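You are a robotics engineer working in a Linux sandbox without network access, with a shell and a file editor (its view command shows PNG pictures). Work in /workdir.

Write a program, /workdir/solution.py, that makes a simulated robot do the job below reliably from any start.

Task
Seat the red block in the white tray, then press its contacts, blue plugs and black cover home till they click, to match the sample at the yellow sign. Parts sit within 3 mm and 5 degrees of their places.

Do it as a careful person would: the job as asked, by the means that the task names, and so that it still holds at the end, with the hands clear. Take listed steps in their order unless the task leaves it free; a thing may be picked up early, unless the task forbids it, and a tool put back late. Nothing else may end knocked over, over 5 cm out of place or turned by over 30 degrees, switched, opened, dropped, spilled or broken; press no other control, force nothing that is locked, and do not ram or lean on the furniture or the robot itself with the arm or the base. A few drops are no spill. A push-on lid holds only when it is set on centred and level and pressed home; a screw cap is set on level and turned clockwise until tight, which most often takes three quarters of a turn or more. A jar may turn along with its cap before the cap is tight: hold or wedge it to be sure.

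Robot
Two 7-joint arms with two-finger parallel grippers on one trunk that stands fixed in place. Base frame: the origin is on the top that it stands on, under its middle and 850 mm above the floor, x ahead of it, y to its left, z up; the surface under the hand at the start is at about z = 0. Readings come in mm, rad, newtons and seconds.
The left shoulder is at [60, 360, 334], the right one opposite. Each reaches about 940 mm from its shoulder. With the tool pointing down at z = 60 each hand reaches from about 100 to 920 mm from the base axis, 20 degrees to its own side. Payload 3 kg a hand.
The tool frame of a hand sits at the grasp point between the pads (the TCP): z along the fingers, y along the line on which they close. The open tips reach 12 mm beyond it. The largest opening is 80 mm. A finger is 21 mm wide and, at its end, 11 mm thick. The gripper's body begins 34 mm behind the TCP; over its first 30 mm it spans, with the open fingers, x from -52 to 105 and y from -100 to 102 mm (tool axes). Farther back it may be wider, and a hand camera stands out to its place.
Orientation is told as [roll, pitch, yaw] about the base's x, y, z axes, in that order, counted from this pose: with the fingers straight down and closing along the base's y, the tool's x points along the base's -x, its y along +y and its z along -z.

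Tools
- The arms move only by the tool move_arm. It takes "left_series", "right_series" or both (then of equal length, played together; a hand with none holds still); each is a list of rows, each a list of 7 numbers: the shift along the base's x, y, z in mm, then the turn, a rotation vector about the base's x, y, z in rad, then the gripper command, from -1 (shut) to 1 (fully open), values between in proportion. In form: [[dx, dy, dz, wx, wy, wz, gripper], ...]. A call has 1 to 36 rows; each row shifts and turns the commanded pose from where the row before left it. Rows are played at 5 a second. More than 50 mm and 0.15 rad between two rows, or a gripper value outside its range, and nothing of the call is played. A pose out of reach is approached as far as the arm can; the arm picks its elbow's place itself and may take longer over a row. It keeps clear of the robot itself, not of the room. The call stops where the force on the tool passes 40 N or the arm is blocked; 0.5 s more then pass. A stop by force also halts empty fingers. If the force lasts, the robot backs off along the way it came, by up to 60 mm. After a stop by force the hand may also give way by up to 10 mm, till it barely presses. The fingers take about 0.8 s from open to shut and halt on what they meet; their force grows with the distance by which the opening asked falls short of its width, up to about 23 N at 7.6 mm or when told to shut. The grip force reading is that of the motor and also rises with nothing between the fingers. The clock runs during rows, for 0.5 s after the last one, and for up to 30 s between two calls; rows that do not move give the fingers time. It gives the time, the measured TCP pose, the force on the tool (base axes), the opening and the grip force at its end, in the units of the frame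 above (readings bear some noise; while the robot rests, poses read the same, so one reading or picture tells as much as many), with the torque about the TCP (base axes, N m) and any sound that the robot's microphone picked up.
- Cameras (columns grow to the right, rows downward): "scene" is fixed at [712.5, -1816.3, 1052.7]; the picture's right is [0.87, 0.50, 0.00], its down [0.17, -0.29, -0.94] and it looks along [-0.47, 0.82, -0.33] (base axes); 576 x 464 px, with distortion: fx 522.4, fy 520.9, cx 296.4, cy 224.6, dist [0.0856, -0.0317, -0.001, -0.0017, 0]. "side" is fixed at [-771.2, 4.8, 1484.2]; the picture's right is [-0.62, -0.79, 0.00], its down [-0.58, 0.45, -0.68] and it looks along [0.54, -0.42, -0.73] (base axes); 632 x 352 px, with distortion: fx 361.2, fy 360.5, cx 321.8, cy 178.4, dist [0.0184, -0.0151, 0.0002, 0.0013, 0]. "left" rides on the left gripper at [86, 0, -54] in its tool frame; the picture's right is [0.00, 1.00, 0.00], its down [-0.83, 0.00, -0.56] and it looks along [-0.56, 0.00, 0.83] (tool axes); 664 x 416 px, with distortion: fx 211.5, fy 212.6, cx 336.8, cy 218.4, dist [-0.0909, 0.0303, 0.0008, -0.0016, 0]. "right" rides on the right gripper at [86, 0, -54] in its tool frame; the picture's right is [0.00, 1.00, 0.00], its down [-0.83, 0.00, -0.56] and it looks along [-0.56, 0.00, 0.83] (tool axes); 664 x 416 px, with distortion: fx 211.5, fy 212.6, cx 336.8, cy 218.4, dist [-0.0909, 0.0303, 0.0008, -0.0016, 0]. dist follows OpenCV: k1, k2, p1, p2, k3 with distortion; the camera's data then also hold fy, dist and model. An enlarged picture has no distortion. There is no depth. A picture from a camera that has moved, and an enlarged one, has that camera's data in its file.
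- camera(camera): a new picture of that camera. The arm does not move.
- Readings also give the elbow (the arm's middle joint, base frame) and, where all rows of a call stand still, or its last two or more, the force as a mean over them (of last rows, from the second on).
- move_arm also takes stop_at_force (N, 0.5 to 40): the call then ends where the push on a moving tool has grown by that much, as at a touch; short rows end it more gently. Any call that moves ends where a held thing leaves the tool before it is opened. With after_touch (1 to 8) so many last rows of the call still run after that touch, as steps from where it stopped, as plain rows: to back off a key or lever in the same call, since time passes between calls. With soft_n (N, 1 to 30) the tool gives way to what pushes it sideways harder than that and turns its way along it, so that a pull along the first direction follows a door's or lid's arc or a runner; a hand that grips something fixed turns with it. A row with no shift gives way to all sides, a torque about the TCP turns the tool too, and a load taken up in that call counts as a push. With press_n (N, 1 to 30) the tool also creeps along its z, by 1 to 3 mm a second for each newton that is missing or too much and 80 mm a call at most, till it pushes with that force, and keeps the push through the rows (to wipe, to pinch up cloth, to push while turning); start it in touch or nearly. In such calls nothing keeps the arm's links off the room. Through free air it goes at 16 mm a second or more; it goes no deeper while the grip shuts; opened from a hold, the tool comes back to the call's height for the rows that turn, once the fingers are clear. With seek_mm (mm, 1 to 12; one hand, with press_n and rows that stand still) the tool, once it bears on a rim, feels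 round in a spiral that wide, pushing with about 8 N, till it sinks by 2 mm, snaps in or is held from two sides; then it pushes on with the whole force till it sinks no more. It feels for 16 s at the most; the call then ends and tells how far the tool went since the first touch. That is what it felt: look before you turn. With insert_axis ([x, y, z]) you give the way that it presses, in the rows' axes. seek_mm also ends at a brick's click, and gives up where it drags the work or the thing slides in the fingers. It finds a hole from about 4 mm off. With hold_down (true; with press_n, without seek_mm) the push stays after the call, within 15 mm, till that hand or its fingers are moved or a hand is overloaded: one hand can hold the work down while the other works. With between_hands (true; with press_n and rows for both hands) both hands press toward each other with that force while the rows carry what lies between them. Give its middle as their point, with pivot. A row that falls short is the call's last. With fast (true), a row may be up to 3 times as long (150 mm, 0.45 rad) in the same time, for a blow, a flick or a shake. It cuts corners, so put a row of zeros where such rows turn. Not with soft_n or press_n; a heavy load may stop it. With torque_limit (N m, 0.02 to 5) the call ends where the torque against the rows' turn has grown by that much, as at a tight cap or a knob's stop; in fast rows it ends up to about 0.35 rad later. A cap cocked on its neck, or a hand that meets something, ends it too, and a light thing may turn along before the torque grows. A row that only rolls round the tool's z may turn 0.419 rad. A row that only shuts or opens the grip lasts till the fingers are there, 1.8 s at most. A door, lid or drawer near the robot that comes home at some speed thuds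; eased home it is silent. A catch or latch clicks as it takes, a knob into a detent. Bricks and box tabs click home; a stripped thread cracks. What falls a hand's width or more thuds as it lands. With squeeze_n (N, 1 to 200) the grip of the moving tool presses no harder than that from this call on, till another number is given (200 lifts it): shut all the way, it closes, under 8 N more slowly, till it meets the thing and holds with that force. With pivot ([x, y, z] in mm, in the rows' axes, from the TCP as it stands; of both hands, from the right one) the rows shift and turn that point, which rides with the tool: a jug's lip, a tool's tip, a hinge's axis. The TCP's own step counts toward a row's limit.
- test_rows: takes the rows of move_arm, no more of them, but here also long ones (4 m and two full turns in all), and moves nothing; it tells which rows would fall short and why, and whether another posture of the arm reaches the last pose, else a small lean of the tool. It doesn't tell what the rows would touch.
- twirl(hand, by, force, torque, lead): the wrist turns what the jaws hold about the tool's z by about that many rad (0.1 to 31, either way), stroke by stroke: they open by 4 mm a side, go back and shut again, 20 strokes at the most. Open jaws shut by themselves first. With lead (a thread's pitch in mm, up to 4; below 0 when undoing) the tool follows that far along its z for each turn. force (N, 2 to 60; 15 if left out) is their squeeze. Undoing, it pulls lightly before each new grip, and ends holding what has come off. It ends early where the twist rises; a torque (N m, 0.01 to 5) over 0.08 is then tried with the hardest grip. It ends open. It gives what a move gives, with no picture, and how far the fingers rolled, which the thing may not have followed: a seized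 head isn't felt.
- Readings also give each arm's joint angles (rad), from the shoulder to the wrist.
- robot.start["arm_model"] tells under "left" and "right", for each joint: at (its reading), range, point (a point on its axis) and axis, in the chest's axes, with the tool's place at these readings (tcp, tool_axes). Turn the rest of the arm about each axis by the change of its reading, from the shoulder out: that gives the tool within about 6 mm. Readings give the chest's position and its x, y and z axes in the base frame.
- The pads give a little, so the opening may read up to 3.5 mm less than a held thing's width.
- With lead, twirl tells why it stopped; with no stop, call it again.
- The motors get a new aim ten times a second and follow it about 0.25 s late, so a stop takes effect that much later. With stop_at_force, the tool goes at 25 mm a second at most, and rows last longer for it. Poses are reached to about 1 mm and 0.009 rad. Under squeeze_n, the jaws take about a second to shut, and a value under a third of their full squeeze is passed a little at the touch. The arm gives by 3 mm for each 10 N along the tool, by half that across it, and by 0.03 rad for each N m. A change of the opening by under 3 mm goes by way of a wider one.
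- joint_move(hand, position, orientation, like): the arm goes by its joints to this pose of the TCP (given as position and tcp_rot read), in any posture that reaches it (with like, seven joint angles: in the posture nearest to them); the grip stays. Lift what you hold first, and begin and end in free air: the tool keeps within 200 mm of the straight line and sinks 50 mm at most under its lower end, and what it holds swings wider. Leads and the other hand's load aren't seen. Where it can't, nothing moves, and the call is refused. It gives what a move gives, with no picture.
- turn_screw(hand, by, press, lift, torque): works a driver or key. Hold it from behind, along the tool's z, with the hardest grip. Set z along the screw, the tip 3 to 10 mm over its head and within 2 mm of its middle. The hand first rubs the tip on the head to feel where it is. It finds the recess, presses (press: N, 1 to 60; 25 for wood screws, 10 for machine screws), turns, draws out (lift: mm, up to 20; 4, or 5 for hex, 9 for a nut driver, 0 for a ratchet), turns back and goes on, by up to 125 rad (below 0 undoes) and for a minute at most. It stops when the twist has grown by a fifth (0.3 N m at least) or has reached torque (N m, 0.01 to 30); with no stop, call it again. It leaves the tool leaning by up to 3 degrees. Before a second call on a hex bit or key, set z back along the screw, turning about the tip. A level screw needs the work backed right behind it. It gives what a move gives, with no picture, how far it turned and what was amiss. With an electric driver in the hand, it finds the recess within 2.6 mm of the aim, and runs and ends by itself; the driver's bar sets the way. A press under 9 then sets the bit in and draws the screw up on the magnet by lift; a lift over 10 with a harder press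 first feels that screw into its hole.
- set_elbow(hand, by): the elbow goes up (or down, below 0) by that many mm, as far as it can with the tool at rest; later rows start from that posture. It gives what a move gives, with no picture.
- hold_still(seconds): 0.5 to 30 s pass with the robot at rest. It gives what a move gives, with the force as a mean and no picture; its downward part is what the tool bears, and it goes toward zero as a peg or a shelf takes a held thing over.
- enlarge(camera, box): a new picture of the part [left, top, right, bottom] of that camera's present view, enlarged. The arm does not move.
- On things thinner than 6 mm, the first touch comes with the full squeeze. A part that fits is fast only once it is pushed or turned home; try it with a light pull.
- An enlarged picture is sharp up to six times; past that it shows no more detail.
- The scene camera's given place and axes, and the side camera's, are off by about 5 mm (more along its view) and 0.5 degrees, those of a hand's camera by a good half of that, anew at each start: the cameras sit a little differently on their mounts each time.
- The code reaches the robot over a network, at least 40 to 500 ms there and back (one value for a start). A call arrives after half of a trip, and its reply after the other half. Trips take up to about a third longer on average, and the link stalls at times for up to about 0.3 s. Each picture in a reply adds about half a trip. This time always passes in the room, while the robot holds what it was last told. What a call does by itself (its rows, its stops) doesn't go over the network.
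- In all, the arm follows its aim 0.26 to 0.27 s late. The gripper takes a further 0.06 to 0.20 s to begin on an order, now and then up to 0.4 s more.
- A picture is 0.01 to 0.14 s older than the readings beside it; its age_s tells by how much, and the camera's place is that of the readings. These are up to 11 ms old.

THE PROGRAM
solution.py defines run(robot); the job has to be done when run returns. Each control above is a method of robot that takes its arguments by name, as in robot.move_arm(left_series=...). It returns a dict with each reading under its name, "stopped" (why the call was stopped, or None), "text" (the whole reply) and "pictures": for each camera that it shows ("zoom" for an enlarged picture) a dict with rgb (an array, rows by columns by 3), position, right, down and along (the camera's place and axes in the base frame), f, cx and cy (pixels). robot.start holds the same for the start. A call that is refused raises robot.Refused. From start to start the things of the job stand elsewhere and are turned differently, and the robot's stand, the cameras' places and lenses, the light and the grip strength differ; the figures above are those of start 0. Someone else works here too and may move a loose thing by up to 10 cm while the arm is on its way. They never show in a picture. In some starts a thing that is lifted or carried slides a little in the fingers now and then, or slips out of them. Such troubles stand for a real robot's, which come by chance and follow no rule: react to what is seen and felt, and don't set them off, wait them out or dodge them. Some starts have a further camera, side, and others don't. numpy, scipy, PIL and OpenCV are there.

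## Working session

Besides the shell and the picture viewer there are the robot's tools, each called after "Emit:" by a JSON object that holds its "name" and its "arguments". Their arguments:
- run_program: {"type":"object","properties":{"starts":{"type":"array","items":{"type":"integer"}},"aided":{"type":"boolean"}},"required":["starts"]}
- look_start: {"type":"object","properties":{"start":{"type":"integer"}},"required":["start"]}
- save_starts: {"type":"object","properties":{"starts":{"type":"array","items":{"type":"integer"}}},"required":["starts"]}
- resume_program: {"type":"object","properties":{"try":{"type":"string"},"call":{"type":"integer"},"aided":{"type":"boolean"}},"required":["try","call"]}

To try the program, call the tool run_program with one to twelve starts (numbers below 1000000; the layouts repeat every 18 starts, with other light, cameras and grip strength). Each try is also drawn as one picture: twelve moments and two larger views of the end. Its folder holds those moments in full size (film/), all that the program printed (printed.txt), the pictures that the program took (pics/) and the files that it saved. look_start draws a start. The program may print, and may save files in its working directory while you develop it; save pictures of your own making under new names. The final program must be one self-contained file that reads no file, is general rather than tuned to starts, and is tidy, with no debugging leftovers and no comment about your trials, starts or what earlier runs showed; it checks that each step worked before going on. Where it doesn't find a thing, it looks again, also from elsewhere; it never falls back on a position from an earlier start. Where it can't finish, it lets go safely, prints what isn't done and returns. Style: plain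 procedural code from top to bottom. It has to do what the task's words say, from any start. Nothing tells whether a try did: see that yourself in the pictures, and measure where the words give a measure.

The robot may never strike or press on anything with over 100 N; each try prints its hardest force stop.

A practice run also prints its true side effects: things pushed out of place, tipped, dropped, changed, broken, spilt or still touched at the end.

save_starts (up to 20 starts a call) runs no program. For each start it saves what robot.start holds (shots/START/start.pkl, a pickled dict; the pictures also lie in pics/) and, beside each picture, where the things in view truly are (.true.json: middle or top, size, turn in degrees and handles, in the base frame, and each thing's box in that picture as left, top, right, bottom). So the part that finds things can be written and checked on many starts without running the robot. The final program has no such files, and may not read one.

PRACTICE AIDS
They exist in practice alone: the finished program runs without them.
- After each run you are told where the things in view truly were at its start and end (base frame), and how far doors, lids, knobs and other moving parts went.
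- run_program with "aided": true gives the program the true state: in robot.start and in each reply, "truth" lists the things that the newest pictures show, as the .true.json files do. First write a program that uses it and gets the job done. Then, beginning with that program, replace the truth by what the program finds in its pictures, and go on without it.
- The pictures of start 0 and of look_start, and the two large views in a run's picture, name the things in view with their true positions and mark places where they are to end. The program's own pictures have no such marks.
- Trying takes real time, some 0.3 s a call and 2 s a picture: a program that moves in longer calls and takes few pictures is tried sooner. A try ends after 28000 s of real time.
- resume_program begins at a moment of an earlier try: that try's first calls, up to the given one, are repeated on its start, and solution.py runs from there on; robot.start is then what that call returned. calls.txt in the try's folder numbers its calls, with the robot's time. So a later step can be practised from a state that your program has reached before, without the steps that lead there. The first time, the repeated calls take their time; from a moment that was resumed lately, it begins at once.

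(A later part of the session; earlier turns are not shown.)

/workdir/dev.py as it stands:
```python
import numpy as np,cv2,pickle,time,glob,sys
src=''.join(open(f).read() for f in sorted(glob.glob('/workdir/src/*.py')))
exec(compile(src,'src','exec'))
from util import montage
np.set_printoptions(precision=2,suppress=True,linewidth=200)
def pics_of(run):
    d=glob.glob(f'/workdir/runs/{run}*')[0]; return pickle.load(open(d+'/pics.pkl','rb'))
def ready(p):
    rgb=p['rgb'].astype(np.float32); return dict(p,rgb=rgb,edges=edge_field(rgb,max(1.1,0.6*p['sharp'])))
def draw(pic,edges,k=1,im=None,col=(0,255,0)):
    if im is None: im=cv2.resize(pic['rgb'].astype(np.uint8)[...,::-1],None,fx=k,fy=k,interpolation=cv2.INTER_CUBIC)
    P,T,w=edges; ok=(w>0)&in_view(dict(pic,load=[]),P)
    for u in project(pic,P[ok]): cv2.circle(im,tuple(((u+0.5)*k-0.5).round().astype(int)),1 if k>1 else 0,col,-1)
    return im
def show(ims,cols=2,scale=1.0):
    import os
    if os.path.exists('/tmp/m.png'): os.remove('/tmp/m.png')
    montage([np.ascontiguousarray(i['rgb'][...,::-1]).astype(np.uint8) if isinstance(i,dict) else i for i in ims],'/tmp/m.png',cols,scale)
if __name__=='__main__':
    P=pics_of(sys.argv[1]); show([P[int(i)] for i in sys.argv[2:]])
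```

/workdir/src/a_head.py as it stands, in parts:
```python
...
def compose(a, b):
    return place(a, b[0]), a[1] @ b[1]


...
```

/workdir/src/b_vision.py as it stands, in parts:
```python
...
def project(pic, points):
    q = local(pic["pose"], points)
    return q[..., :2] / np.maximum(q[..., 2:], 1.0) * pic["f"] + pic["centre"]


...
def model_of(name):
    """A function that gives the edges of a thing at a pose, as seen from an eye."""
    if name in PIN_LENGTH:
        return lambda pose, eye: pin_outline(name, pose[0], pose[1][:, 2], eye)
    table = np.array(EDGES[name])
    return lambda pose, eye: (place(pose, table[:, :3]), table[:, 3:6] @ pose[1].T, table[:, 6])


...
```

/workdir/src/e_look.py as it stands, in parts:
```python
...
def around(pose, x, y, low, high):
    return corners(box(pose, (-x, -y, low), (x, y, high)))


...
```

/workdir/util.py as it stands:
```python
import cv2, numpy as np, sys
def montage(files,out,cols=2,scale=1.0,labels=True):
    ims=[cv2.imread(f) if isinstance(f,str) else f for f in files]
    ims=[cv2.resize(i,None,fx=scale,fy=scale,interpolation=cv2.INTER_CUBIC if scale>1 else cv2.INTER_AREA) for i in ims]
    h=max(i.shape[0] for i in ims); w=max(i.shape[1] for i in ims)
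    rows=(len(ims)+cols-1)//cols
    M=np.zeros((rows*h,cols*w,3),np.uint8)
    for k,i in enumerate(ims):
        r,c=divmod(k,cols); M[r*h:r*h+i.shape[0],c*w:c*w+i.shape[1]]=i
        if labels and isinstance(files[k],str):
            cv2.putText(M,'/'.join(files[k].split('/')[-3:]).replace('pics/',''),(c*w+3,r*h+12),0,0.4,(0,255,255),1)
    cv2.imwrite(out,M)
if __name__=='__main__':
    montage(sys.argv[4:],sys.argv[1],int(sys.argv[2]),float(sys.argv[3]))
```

Emit:
{"name": "run_program", "arguments": {"starts": [3], "aided": true}}

```text
start 3: the program ran to its end; ended at 53 s after 49 calls; force stops 0; side effects: none; picture: runs/012_start3/film.png
truly, at the start (base frame, mm): white tray middle [448.0, 63.0, 12.0], turned 141.0 degrees; red block middle [569.0, -93.0, 12.0], turned 81.0 degrees; silver contact middle [371.0, -142.0, 21.0], turned 174.0 degrees; gold contact middle [504.0, -35.0, 21.0], turned -54.0 degrees; silver contact middle [454.0, -44.0, 21.0], turned -135.0 degrees; blue plug middle [290.0, 56.0, 19.0], turned -87.0 degrees; blue plug middle [333.0, 198.0, 19.0], turned 163.0 degrees; silver contact middle [407.0, -162.0, 21.0], turned 88.0 degrees; silver contact middle [222.0, -30.0, 21.0], turned -116.0 degrees; gold contact middle [373.0, -80.0, 24.0], turned -155.0 degrees; black cover middle [348.0, 129.0, 10.0], turned -135.0 degrees; hopper lid middle [539.0, -470.0, 140.0], turned to -0.0 degrees (shut 0.0, open 112.0); backlight button middle [653.0, -455.0, 34.0], slid to -0.0 (shut 0.0, open 4.0); contact rack middle [397.0, -72.0, 10.0], turned 138.0 degrees
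truly, at the end (base frame, mm): white tray middle [448.0, 63.0, 12.0], turned 141.0 degrees; red block middle [569.0, -93.0, 12.0], turned 81.0 degrees; silver contact middle [371.0, -142.0, 21.0], turned 174.0 degrees; gold contact middle [504.0, -35.0, 21.0], turned -54.0 degrees; silver contact middle [454.0, -44.0, 21.0], turned -135.0 degrees; blue plug middle [290.0, 56.0, 19.0], turned -87.0 degrees; blue plug middle [333.0, 198.0, 19.0], turned 163.0 degrees; silver contact middle [407.0, -162.0, 21.0], turned 88.0 degrees; silver contact middle [222.0, -30.0, 21.0], turned -116.0 degrees; gold contact middle [373.0, -80.0, 24.0], turned -155.0 degrees; black cover middle [348.0, 129.0, 10.0], turned -135.0 degrees; contact rack middle [397.0, -72.0, 10.0], turned 138.0 degrees
truly, parts that move: hopper lid turns from 0 (shut) to 112 (open) degrees: -0 at the start, -0 to -0 on the way, -0 at the end; backlight button slides from 0 (shut) to 4 (open) mm: -0 at the start, -0 to -0 on the way, -0 at the end
[-184.9  322.8    1.3] 0 e [-1.   0.4  1.7] [-6.3  1.2  4.1] cam [-1.7  0.3  1.7] [-3.8  3.5  0.4]
[0. 0. 0.] 0 e [-0.8  0.2  1.7] [-4.7  2.5  0.1] cam [-1.7  0.2  1.7] [-3.8  3.7 -0.3]
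[  0.   0. -30.] 0 e [ 0.3 -0.3  0.6] [1.5 1.3 0.1] cam [-0.2 -0.4  1.1] [ 4.8  1.8 -0.3]
[  0.   0. -10.] 1 e [-0.3  0.3  1.6] [4.3 1.  0.1] cam [-1.1  0.3  1.8] [ 5.4  1.5 -0.2]
[ 1. -1. -3.] 1 e [-0.9  0.4  0.8] [4.3 1.  0.1] cam [-1.6  0.4  1.3] [ 4.8  1.6 -0.3]
[0. 0. 0.] 0 e [0.1 0.8 1.2] [ 1.3  4.  -1.9] cam [-0.7  0.7  1.3] [ 2.   4.7 -1.9]
[-151.  -99.   -7.] 0 e [0.6 0.  1.1] [ 5.3 -0.8 -0.2] cam [0.3 0.1 1.1] [5.6 0.1 1.3]
[0. 0. 0.] 0 e [0.7 0.1 1.1] [ 4.5 -0.3  1.8] cam [0.3 0.2 1.1] [5.5 0.1 1.7]
[  0.   0. -30.] 0 e [-0.9 -0.1  1.7] [ 4.5 -0.3  1.8] cam [-1.2  0.   1.8] [5.5 0.3 2. ]
[  0.   0. -10.] 1 e [0.4 0.4 1. ] [ 4.5 -0.3  1.8] cam [-0.2  0.4  1.2] [5.6 0.3 1.7]
[ 1. -1. -3.] 1 e [-0.3 -0.1  0.7] [ 4.5 -0.3  1.8] cam [-0.6  0.   0.7] [5.5 0.4 1.6]
[0. 0. 0.] 0 e [-0.3  0.   0.8] [ 1.5  2.7 -0.2] cam [-0.6  0.   0.7] [ 2.5  3.2 -0.2]
[249. -99.   3.] 0 e [-0.2  1.6  0.6] [ 0.2  3.6 -3.6] cam [-0.8  1.8  0.6] [ 0.6  2.3 -2.5]
[0. 0. 0.] 0 e [-0.6  1.9  0.7] [ 1.2  1.9 -1.6] cam [-0.9  1.8  0.6] [ 0.6  2.2 -2.1]
[  0.   0. -30.] 0 e [-1.   1.4  1.7] [-0.5  0.9 -1.6] cam [-1.4  1.2  1.8] [-0.   2.5 -2.1]
[  0.   0. -10.] 1 e [0.3 0.3 1.1] [ 1.2  1.9 -1.6] cam [-0.2 -0.   1. ] [ 0.4  2.3 -2.2]
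[ 1. -1. -3.] 1 e [0.5 0.6 1.2] [ 1.2  1.9 -1.6] cam [0.2 0.7 1. ] [ 0.4  2.3 -1.9]
[0. 0. 0.] 0 e [-0.6  0.2  0.6] [-0.5 -1.3 -3.6] cam [-0.6  0.3  0.8] [ 0.3 -2.2 -4. ]
[-101.  201.   43.] 0 e [0.2 0.2 0. ] [ 3.1 -2.6  3.5] cam [-0.6  0.1  0.4] [4.5 0.2 0.9]
[0. 0. 0.] 0 e [0.4 0.  0.1] [ 3.6 -0.4  0.5] cam [-0.6 -0.   0.3] [4.6 0.4 0.1]
[  0.   0. -30.] 0 e [-0.3  1.4  0.3] [ 3.6 -0.4  0.5] cam [-1.1  1.5  0.4] [4.6 0.2 0.4]
[  0.   0. -10.] 1 e [ 0.6 -0.4  0.7] [ 2.3 -1.9 -1.5] cam [-0.3  0.2  0.9] [ 4.4 -0.   0.1]
[ 1. -1. -3.] 1 e [-0.6  0.3  0.3] [ 3.6 -0.4  0.5] cam [-1.3  0.3  0.6] [5.2 0.4 0.4]
[0. 0. 0.] 0 e [-0.6  0.2  0.4] [ 0.6  2.6 -1.5] cam [-1.3  0.3  0.6] [ 2.2  3.4 -1.7]
```

```bash
cd /workdir && cat runs/012_start3/printed.txt
```

```text
[-184.9  322.8    1.3] 0 e [-1.   0.4  1.7] [-6.3  1.2  4.1] cam [-1.7  0.3  1.7] [-3.8  3.5  0.4]
[0. 0. 0.] 0 e [-0.8  0.2  1.7] [-4.7  2.5  0.1] cam [-1.7  0.2  1.7] [-3.8  3.7 -0.3]
[  0.   0. -30.] 0 e [ 0.3 -0.3  0.6] [1.5 1.3 0.1] cam [-0.2 -0.4  1.1] [ 4.8  1.8 -0.3]
[  0.   0. -10.] 1 e [-0.3  0.3  1.6] [4.3 1.  0.1] cam [-1.1  0.3  1.8] [ 5.4  1.5 -0.2]
[ 1. -1. -3.] 1 e [-0.9  0.4  0.8] [4.3 1.  0.1] cam [-1.6  0.4  1.3] [ 4.8  1.6 -0.3]
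[0. 0. 0.] 0 e [0.1 0.8 1.2] [ 1.3  4.  -1.9] cam [-0.7  0.7  1.3] [ 2.   4.7 -1.9]
[-151.  -99.   -7.] 0 e [0.6 0.  1.1] [ 5.3 -0.8 -0.2] cam [0.3 0.1 1.1] [5.6 0.1 1.3]
[0. 0. 0.] 0 e [0.7 0.1 1.1] [ 4.5 -0.3  1.8] cam [0.3 0.2 1.1] [5.5 0.1 1.7]
[  0.   0. -30.] 0 e [-0.9 -0.1  1.7] [ 4.5 -0.3  1.8] cam [-1.2  0.   1.8] [5.5 0.3 2. ]
[  0.   0. -10.] 1 e [0.4 0.4 1. ] [ 4.5 -0.3  1.8] cam [-0.2  0.4  1.2] [5.6 0.3 1.7]
[ 1. -1. -3.] 1 e [-0.3 -0.1  0.7] [ 4.5 -0.3  1.8] cam [-0.6  0.   0.7] [5.5 0.4 1.6]
[0. 0. 0.] 0 e [-0.3  0.   0.8] [ 1.5  2.7 -0.2] cam [-0.6  0.   0.7] [ 2.5  3.2 -0.2]
[249. -99.   3.] 0 e [-0.2  1.6  0.6] [ 0.2  3.6 -3.6] cam [-0.8  1.8  0.6] [ 0.6  2.3 -2.5]
[0. 0. 0.] 0 e [-0.6  1.9  0.7] [ 1.2  1.9 -1.6] cam [-0.9  1.8  0.6] [ 0.6  2.2 -2.1]
[  0.   0. -30.] 0 e [-1.   1.4  1.7] [-0.5  0.9 -1.6] cam [-1.4  1.2  1.8] [-0.   2.5 -2.1]
[  0.   0. -10.] 1 e [0.3 0.3 1.1] [ 1.2  1.9 -1.6] cam [-0.2 -0.   1. ] [ 0.4  2.3 -2.2]
[ 1. -1. -3.] 1 e [0.5 0.6 1.2] [ 1.2  1.9 -1.6] cam [0.2 0.7 1. ] [ 0.4  2.3 -1.9]
[0. 0. 0.] 0 e [-0.6  0.2  0.6] [-0.5 -1.3 -3.6] cam [-0.6  0.3  0.8] [ 0.3 -2.2 -4. ]
[-101.  201.   43.] 0 e [0.2 0.2 0. ] [ 3.1 -2.6  3.5] cam [-0.6  0.1  0.4] [4.5 0.2 0.9]
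[0. 0. 0.] 0 e [0.4 0.  0.1] [ 3.6 -0.4  0.5] cam [-0.6 -0.   0.3] [4.6 0.4 0.1]
[  0.   0. -30.] 0 e [-0.3  1.4  0.3] [ 3.6 -0.4  0.5] cam [-1.1  1.5  0.4] [4.6 0.2 0.4]
[  0.   0. -10.] 1 e [ 0.6 -0.4  0.7] [ 2.3 -1.9 -1.5] cam [-0.3  0.2  0.9] [ 4.4 -0.   0.1]
[ 1. -1. -3.] 1 e [-0.6  0.3  0.3] [ 3.6 -0.4  0.5] cam [-1.3  0.3  0.6] [5.2 0.4 0.4]
[0. 0. 0.] 0 e [-0.6  0.2  0.4] [ 0.6  2.6 -1.5] cam [-1.3  0.3  0.6] [ 2.2  3.4 -1.7]
```

```bash
cd /workdir && cat > t3.py <<'E'
from dev import *
P=pics_of('010_start3'); ims=[]
for i,pose in((19,(np.array([0.3,0,34.0]),np.diag([-1.,1,-1]))),(25,(np.array([-1.1,0,33.5]),np.diag([-1.,1,-1]))),(30,(np.array([0,0,33.]),np.diag([-1.,1,-1])))):
    p=ready(P[i]); name=p['state']['load']['right']['name']; W=compose(p['tool'],pose)
    uv=project(p,around(W,8,8,-3,46)); lo=uv.min(0).astype(int); hi=uv.max(0).astype(int); k=int(620/(hi[1]-lo[1])+.5)
    cut=lambda im:im[lo[1]*k:hi[1]*k,lo[0]*k:hi[0]*k]
    ims+=[cut(draw(p,model_of(name)(W,p['pose'][0]),k)),cut(cv2.resize(np.uint8(255*np.linalg.norm(p['edges'],axis=-1))[...,None].repeat(3,2),None,fx=k,fy=k))]
show(ims,6)
E
python3 t3.py
```

```text
(no output)
```

View /tmp/m.png

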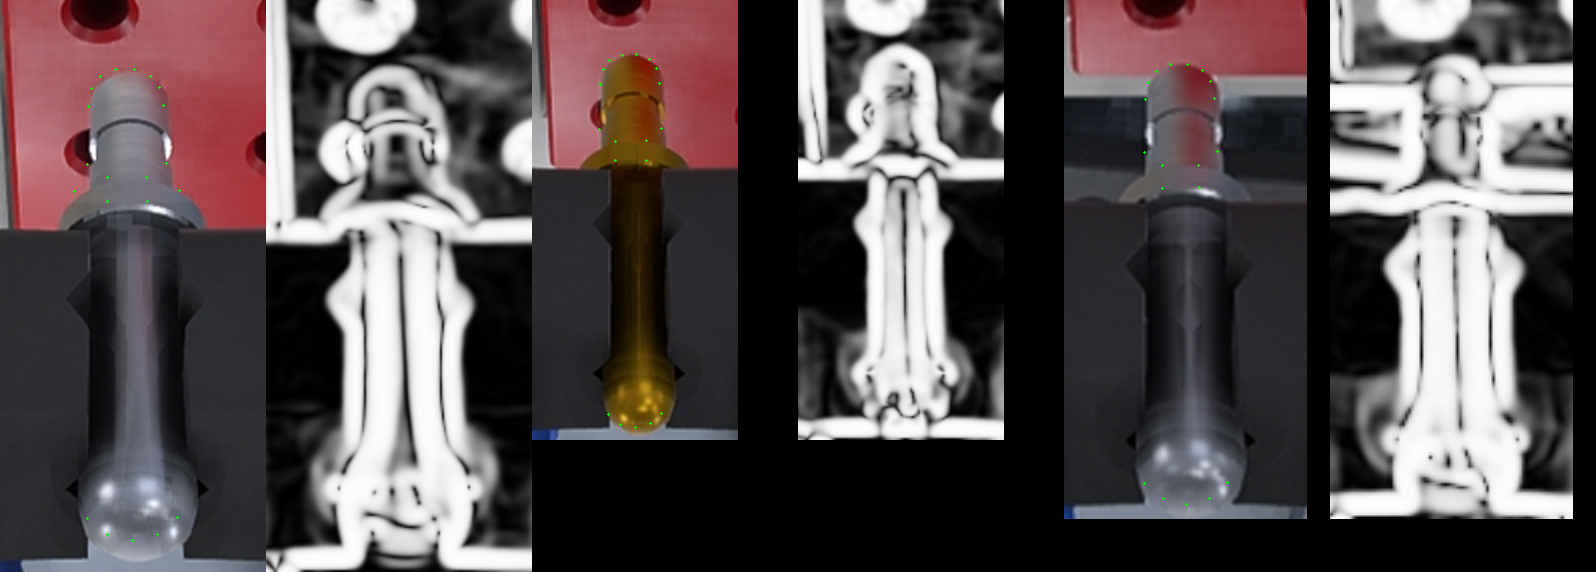

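```bash
cd /workdir && awk '$1>255' runs/010_start3/trace.txt | cut -c1-230 | grep -v -e photo -e "play r [0-9]*  <" | head -90
```

```text
 255.4   play r 4 {'stop_at_force': 5.0} <443.0 83.4 75.0|126.2 -1.3 -0.1> err [-0.3 -0.5 -0.5] F [-0.1 -0.6  0.2] w 6.80 
 256.4   play r 1 {'stop_at_force': 5.0} <444.2 83.4 72.6|125.7 -0.8 0.0> err [ 0.9 -0.5  0.1] F [ 0.   0.1 -0.7] w 6.80 
 257.5   play r 1 {'stop_at_force': 5.0} <442.4 84.2 71.5|125.7 -0.8 0.0> err [-0.9  0.3  0.5] F [-0.5  0.1  0.2] w 6.80 
 258.8   play r 1 {'stop_at_force': 5.0} <442.4 84.2 71.0|125.7 -0.8 0.0> err [-0.9  0.3  0.8] F [-0.8 -0.2  0.5] w 6.80 ["stopped in row 1 (right hand): the force on the tool changed by as much as was asked; the commanded pose no
 258.8 PRINT silver pin 3: the hand touched something on its way
 259.8 == seat_pin 2 silver real 423 cpu 87
 261.4  held0 <4.0 0.2 29.1|-0.0 1.0 -0.0>
 261.4  held pic33 <-2.4 0.2 35.5|-0.0 3.3 -0.1> 0.40
 261.4  base pic33 True <447.0 63.4 14.8|141.1 -0.0 0.0> 0.84
 267.4   play r 3 {'stop_at_force': 5.0} <447.5 78.4 82.4|125.8 -3.2 -0.1> err [-0.3  0.9  0.7] F [-0.2 -0.3 -1. ] w 6.80 
 268.6   play r 1 {'stop_at_force': 5.0} <448.2 77.6 79.0|125.8 -3.2 -0.1> err [0.4 0.1 0.3] F [ 0.7 -0.4  0.1] w 6.80 
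 270.4   play r 4 {'stop_at_force': 3.5} <448.0 77.3 71.2|125.9 -3.2 -0.1> err [-0.2 -0.3  3.7] F [ 1.2 -0.7  0.4] w 6.80 ["stopped in row 4 (right hand): the force on the tool changed by as much as was asked; the commanded pose n
 270.4  sink 2.00
 270.4 PRINT silver pin 3: it did not go into its hole
 271.4 == seat_pin 2 silver real 442 cpu 90
 273.4  held0 <-2.4 0.2 35.5|-0.0 3.3 -0.1>
 273.4  held pic34 <1.7 0.3 32.1|-0.0 3.3 -0.1> 0.45
 273.4  base pic34 True <446.9 63.6 14.9|141.1 -0.0 0.0> 0.85
 279.4   play r 4 {'stop_at_force': 5.0} <445.6 81.1 76.6|140.9 -3.1 -0.1> err [ 0.3 -0.1 -1.9] F [ 0.3  0.4 -0.3] w 6.80 
 281.3   play r 5 {'stop_at_force': 3.5} <446.1 80.1 66.8|140.9 -3.1 -0.3> err [ 0.5 -1.   2.5] F [ 1.8 -0.4  0.5] w 6.80 
 281.3  sink 0.80
 283.6   play r 8 {'stop_at_force': 16.0} <446.1 80.7 54.9|141.1 -3.1 -0.3> err [ 0.   0.6 11.9] F [0.8 0.  0.8] w 6.80 ['heard: snap', "stopped in row 7 (right hand): the force on the tool changed by as much as was asked; the com
 283.6  sink 3.90
 286.4 == seat_pin 5 silver real 466 cpu 93
 286.4  grasp silver [right,<453.8 -44.6 32.5|135.0 0.0 0.0>] 22
 292.1  find_pins [pic35,pic36] s[452.8 -43.7  20.2   1.1]:0.50 s[494.4   7.3   4.9  93.9]:0.32 s[426.9 -67.8   6.4  91.8]:0.16
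 292.1  grasp silver [right,<452.8 -43.7 32.2|135.0 0.0 0.0>] 22
 302.8   play r 3 {'stop_at_force': 4.0} <450.8 -43.5 32.7|134.7 0.3 -0.2> err [-2.   0.2  0.5] F [ 0.3 -0.2  0.9] w 21.90 
 308.4  held0 <-0.4 0.1 33.0|-0.0 -1.0 -0.2>
 308.4  held pic37 <8.7 0.2 34.0|0.0 23.1 0.0> 0.60
 308.4  base pic37 True <446.9 63.3 14.8|141.2 -0.0 0.0> 0.77
 314.3  held0 <8.7 0.2 34.0|0.0 23.1 0.0>
 314.3  held pic38 <-0.1 0.4 35.5|0.0 1.7 0.0> 0.46
 314.3  base pic38 True <446.9 63.7 14.8|141.2 -0.0 0.0> 0.63
 319.9  held0 <-0.1 0.4 35.5|0.0 1.7 0.0>
 319.9  held pic39 <2.9 0.3 32.1|0.0 0.5 0.0> 0.52
 319.9  base pic39 True <447.1 63.6 14.8|141.3 -0.0 0.0> 0.75
 325.9   play r 4 {'stop_at_force': 5.0} <451.0 48.5 76.8|51.4 -1.0 -0.2> err [ 0.1  0.6 -1.6] F [ 0.   0.2 -1. ] w 6.60 
 326.9   play r 1 {'stop_at_force': 5.0} <451.2 48.6 75.9|51.3 -0.3 0.2> err [0.3 0.7 0.5] F [ 0.6  0.6 -0.4] w 6.60 
 328.0   play r 1 {'stop_at_force': 5.0} <450.9 48.5 74.1|51.4 -0.3 0.2> err [0.  0.6 0.2] F [ 0.3  0.7 -0.6] w 6.60 
 329.1   play r 1 {'stop_at_force': 5.0} <450.8 47.2 72.8|51.4 -0.5 -0.5> err [-0.1 -0.7 -0.3] F [ 0.8 -0.4 -0.6] w 6.60 
 330.2   play r 1 {'stop_at_force': 5.0} <450.8 47.8 72.9|50.9 -0.7 -0.1> err [-0.1 -0.1  0.5] F [-0.3  0.2 -0.4] w 6.60 
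 331.7   play r 3 {'stop_at_force': 3.5} <451.6 48.2 69.2|50.9 -0.7 -0.1> err [0.8 0.4 5. ] F [-0.4 -0.4  0.3] w 6.60 ["stopped in row 3 (right hand): the force on the tool changed by as much as was asked; the commanded pose now l
 331.7  sink 3.30
 331.7 PRINT silver pin 6: it did not go into its hole
 332.7 == seat_pin 5 silver real 533 cpu 107
 334.3  held0 <2.9 0.3 32.1|0.0 0.5 0.0>
 334.3  held pic40 <3.6 0.2 30.9|0.0 -1.4 0.1> 0.49
 334.3  base pic40 True <447.5 63.8 14.8|141.5 -0.0 0.0> 0.78
 340.4   play r 4 {'stop_at_force': 5.0} <453.0 49.3 75.6|51.2 1.3 -0.0> err [ 0.5 -0.2 -1.5] F [ 0.   0.4 -0.2] w 6.60 
 341.5   play r 1 {'stop_at_force': 5.0} <452.8 49.2 74.6|51.2 1.3 -0.0> err [ 0.3 -0.3  0.5] F [ 0.2 -0.5  0.1] w 6.60 
 343.1   play r 4 {'stop_at_force': 3.5} <452.6 50.1 70.3|51.2 1.4 0.0> err [-0.2  0.9  7.4] F [-1.2  0.   1.8] w 6.60 ["stopped in row 4 (right hand): the force on the tool changed by as much as was asked; the commanded pose now 
 343.1  sink 5.68
 343.1 PRINT silver pin 6: it did not go into its hole
 344.1 == seat_pin 5 silver real 550 cpu 111
 345.6  held0 <3.6 0.2 30.9|0.0 -1.4 0.1>
 345.6  held pic41 <10.0 0.3 33.3|0.0 24.8 0.1> 0.58
 345.6  base pic41 True <447.5 64.1 14.7|141.2 -0.0 0.0> 0.79
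 351.5  held0 <10.0 0.3 33.3|0.0 24.8 0.1>
 351.5  held pic42 <-0.3 0.4 35.3|0.0 0.2 0.0> 0.46
 351.5  base pic42 True <447.7 64.2 14.7|141.2 -0.0 0.0> 0.62
 358.1  held0 <-0.3 0.4 35.3|0.0 0.2 0.0>
 358.1  held pic43 <1.9 0.3 33.3|0.0 1.9 -0.0> 0.52
 358.1  base pic43 True <447.5 63.8 14.7|141.2 -0.0 0.0> 0.76
 365.3   play r 4 {'stop_at_force': 5.0} <450.3 45.5 80.0|51.0 -1.7 -0.2> err [ 0.2 -1.1  0.4] F [-0.7 -0.5 -0.3] w 6.60 
 366.3   play r 1 {'stop_at_force': 5.0} <450.5 46.9 76.1|51.0 -2.0 0.2> err [ 0.4  0.3 -0.5] F [ 0.5 -0.1  0.7] w 6.60 
 368.2   play r 4 {'stop_at_force': 3.5} <450.4 47.4 68.5|51.0 -2.0 0.2> err [-0.1  0.5  3.2] F [-0.5  0.4 -0.4] w 6.60 ["stopped in row 4 (right hand): the force on the tool changed by as much as was asked; the commanded pose now
 368.2  sink 1.44
 370.8   play r 9 {'stop_at_force': 16.0} <450.6 47.2 55.3|50.9 -2.1 -0.0> err [ 0.2 -0.2 11.2] F [1.3 0.5 0.7] w 6.60 ['heard: snap', "stopped in row 9 (right hand): the force on the tool changed by as much as was asked; the comm
 370.8  sink 3.24
 373.3 == seat_pin 6 silver real 596 cpu 122
 373.3 PRINT silver pin 7: there is no room to take it
 374.5 == seat_pin 6 silver real 597 cpu 122
 374.5  grasp silver [right,<349.1 178.8 35.2|135.0 12.0 0.0>] 22
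 382.5  find_pins [pic44,pic45] b[333.  197.7  19.8   0.1]:0.81 b[341.  189.1   3.9  93.4]:0.15
 382.5 PRINT silver pin 7: there is no room to take it
 382.5 == seat_pin 6 silver real 608 cpu 126
 382.5 == survey right real 608 cpu 126
 397.7  find_part [pic46,pic47,pic48,pic49] block <447.5 62.2 14.8|141.3 0.0 0.0> 0.64
 397.7  find_part [pic46,pic47,pic48,pic49] cover <348.1 128.1 -0.6|44.9 0.0 -0.0> 0.72
 397.7  find_part [pic46,pic47,pic48,pic49] rack <396.5 -72.9 -0.1|138.1 0.0 0.0> 0.83
 397.7  find_pins [pic46,pic47,pic48,pic49] b[289.8  56.   18.8   0.1]:0.70 b[333.8 197.2  18.8   0.3]:0.66 g[372.5 -80.4  22.2   6.5]:0.52 s[ 370.7 -142.1   20.6    1.8]:0.32 s[118.9 289.5  21.1   1.5]:0.29 s[328.5 280.3  -1.  10
 397.7  grasp silver [right,<370.7 -142.1 32.6|30.0 0.0 0.0>] 22
 426.3  find_pins [pic50,pic51] s[ 369.9 -141.9   21.2    0.2]:0.47 s[ 354.2 -191.1    2.    96.4]:0.24 s[ 397.1 -111.6   10.6   90.3]:0.21 s[ 342.7 -161.8   20.7    1.8]:0.10
 426.3  grasp silver [right,<369.9 -141.9 33.2|30.0 0.0 0.0>] 22
 436.1   play r 3 {'stop_at_force': 4.0} <371.1 -142.8 34.5|30.1 -0.2 -0.1> err [ 1.2 -0.9  1.3] F [-0.1 -0.4 -0.9] w 21.70 
 437.6 PRINT silver pin 7: its hole is out of reach
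 439.1 == seat_pin 6 silver real 681 cpu 152
 439.1 PRINT silver pin 7: its hole is out of reach
 439.1 == seat_pin 6 silver real 681 cpu 152
```

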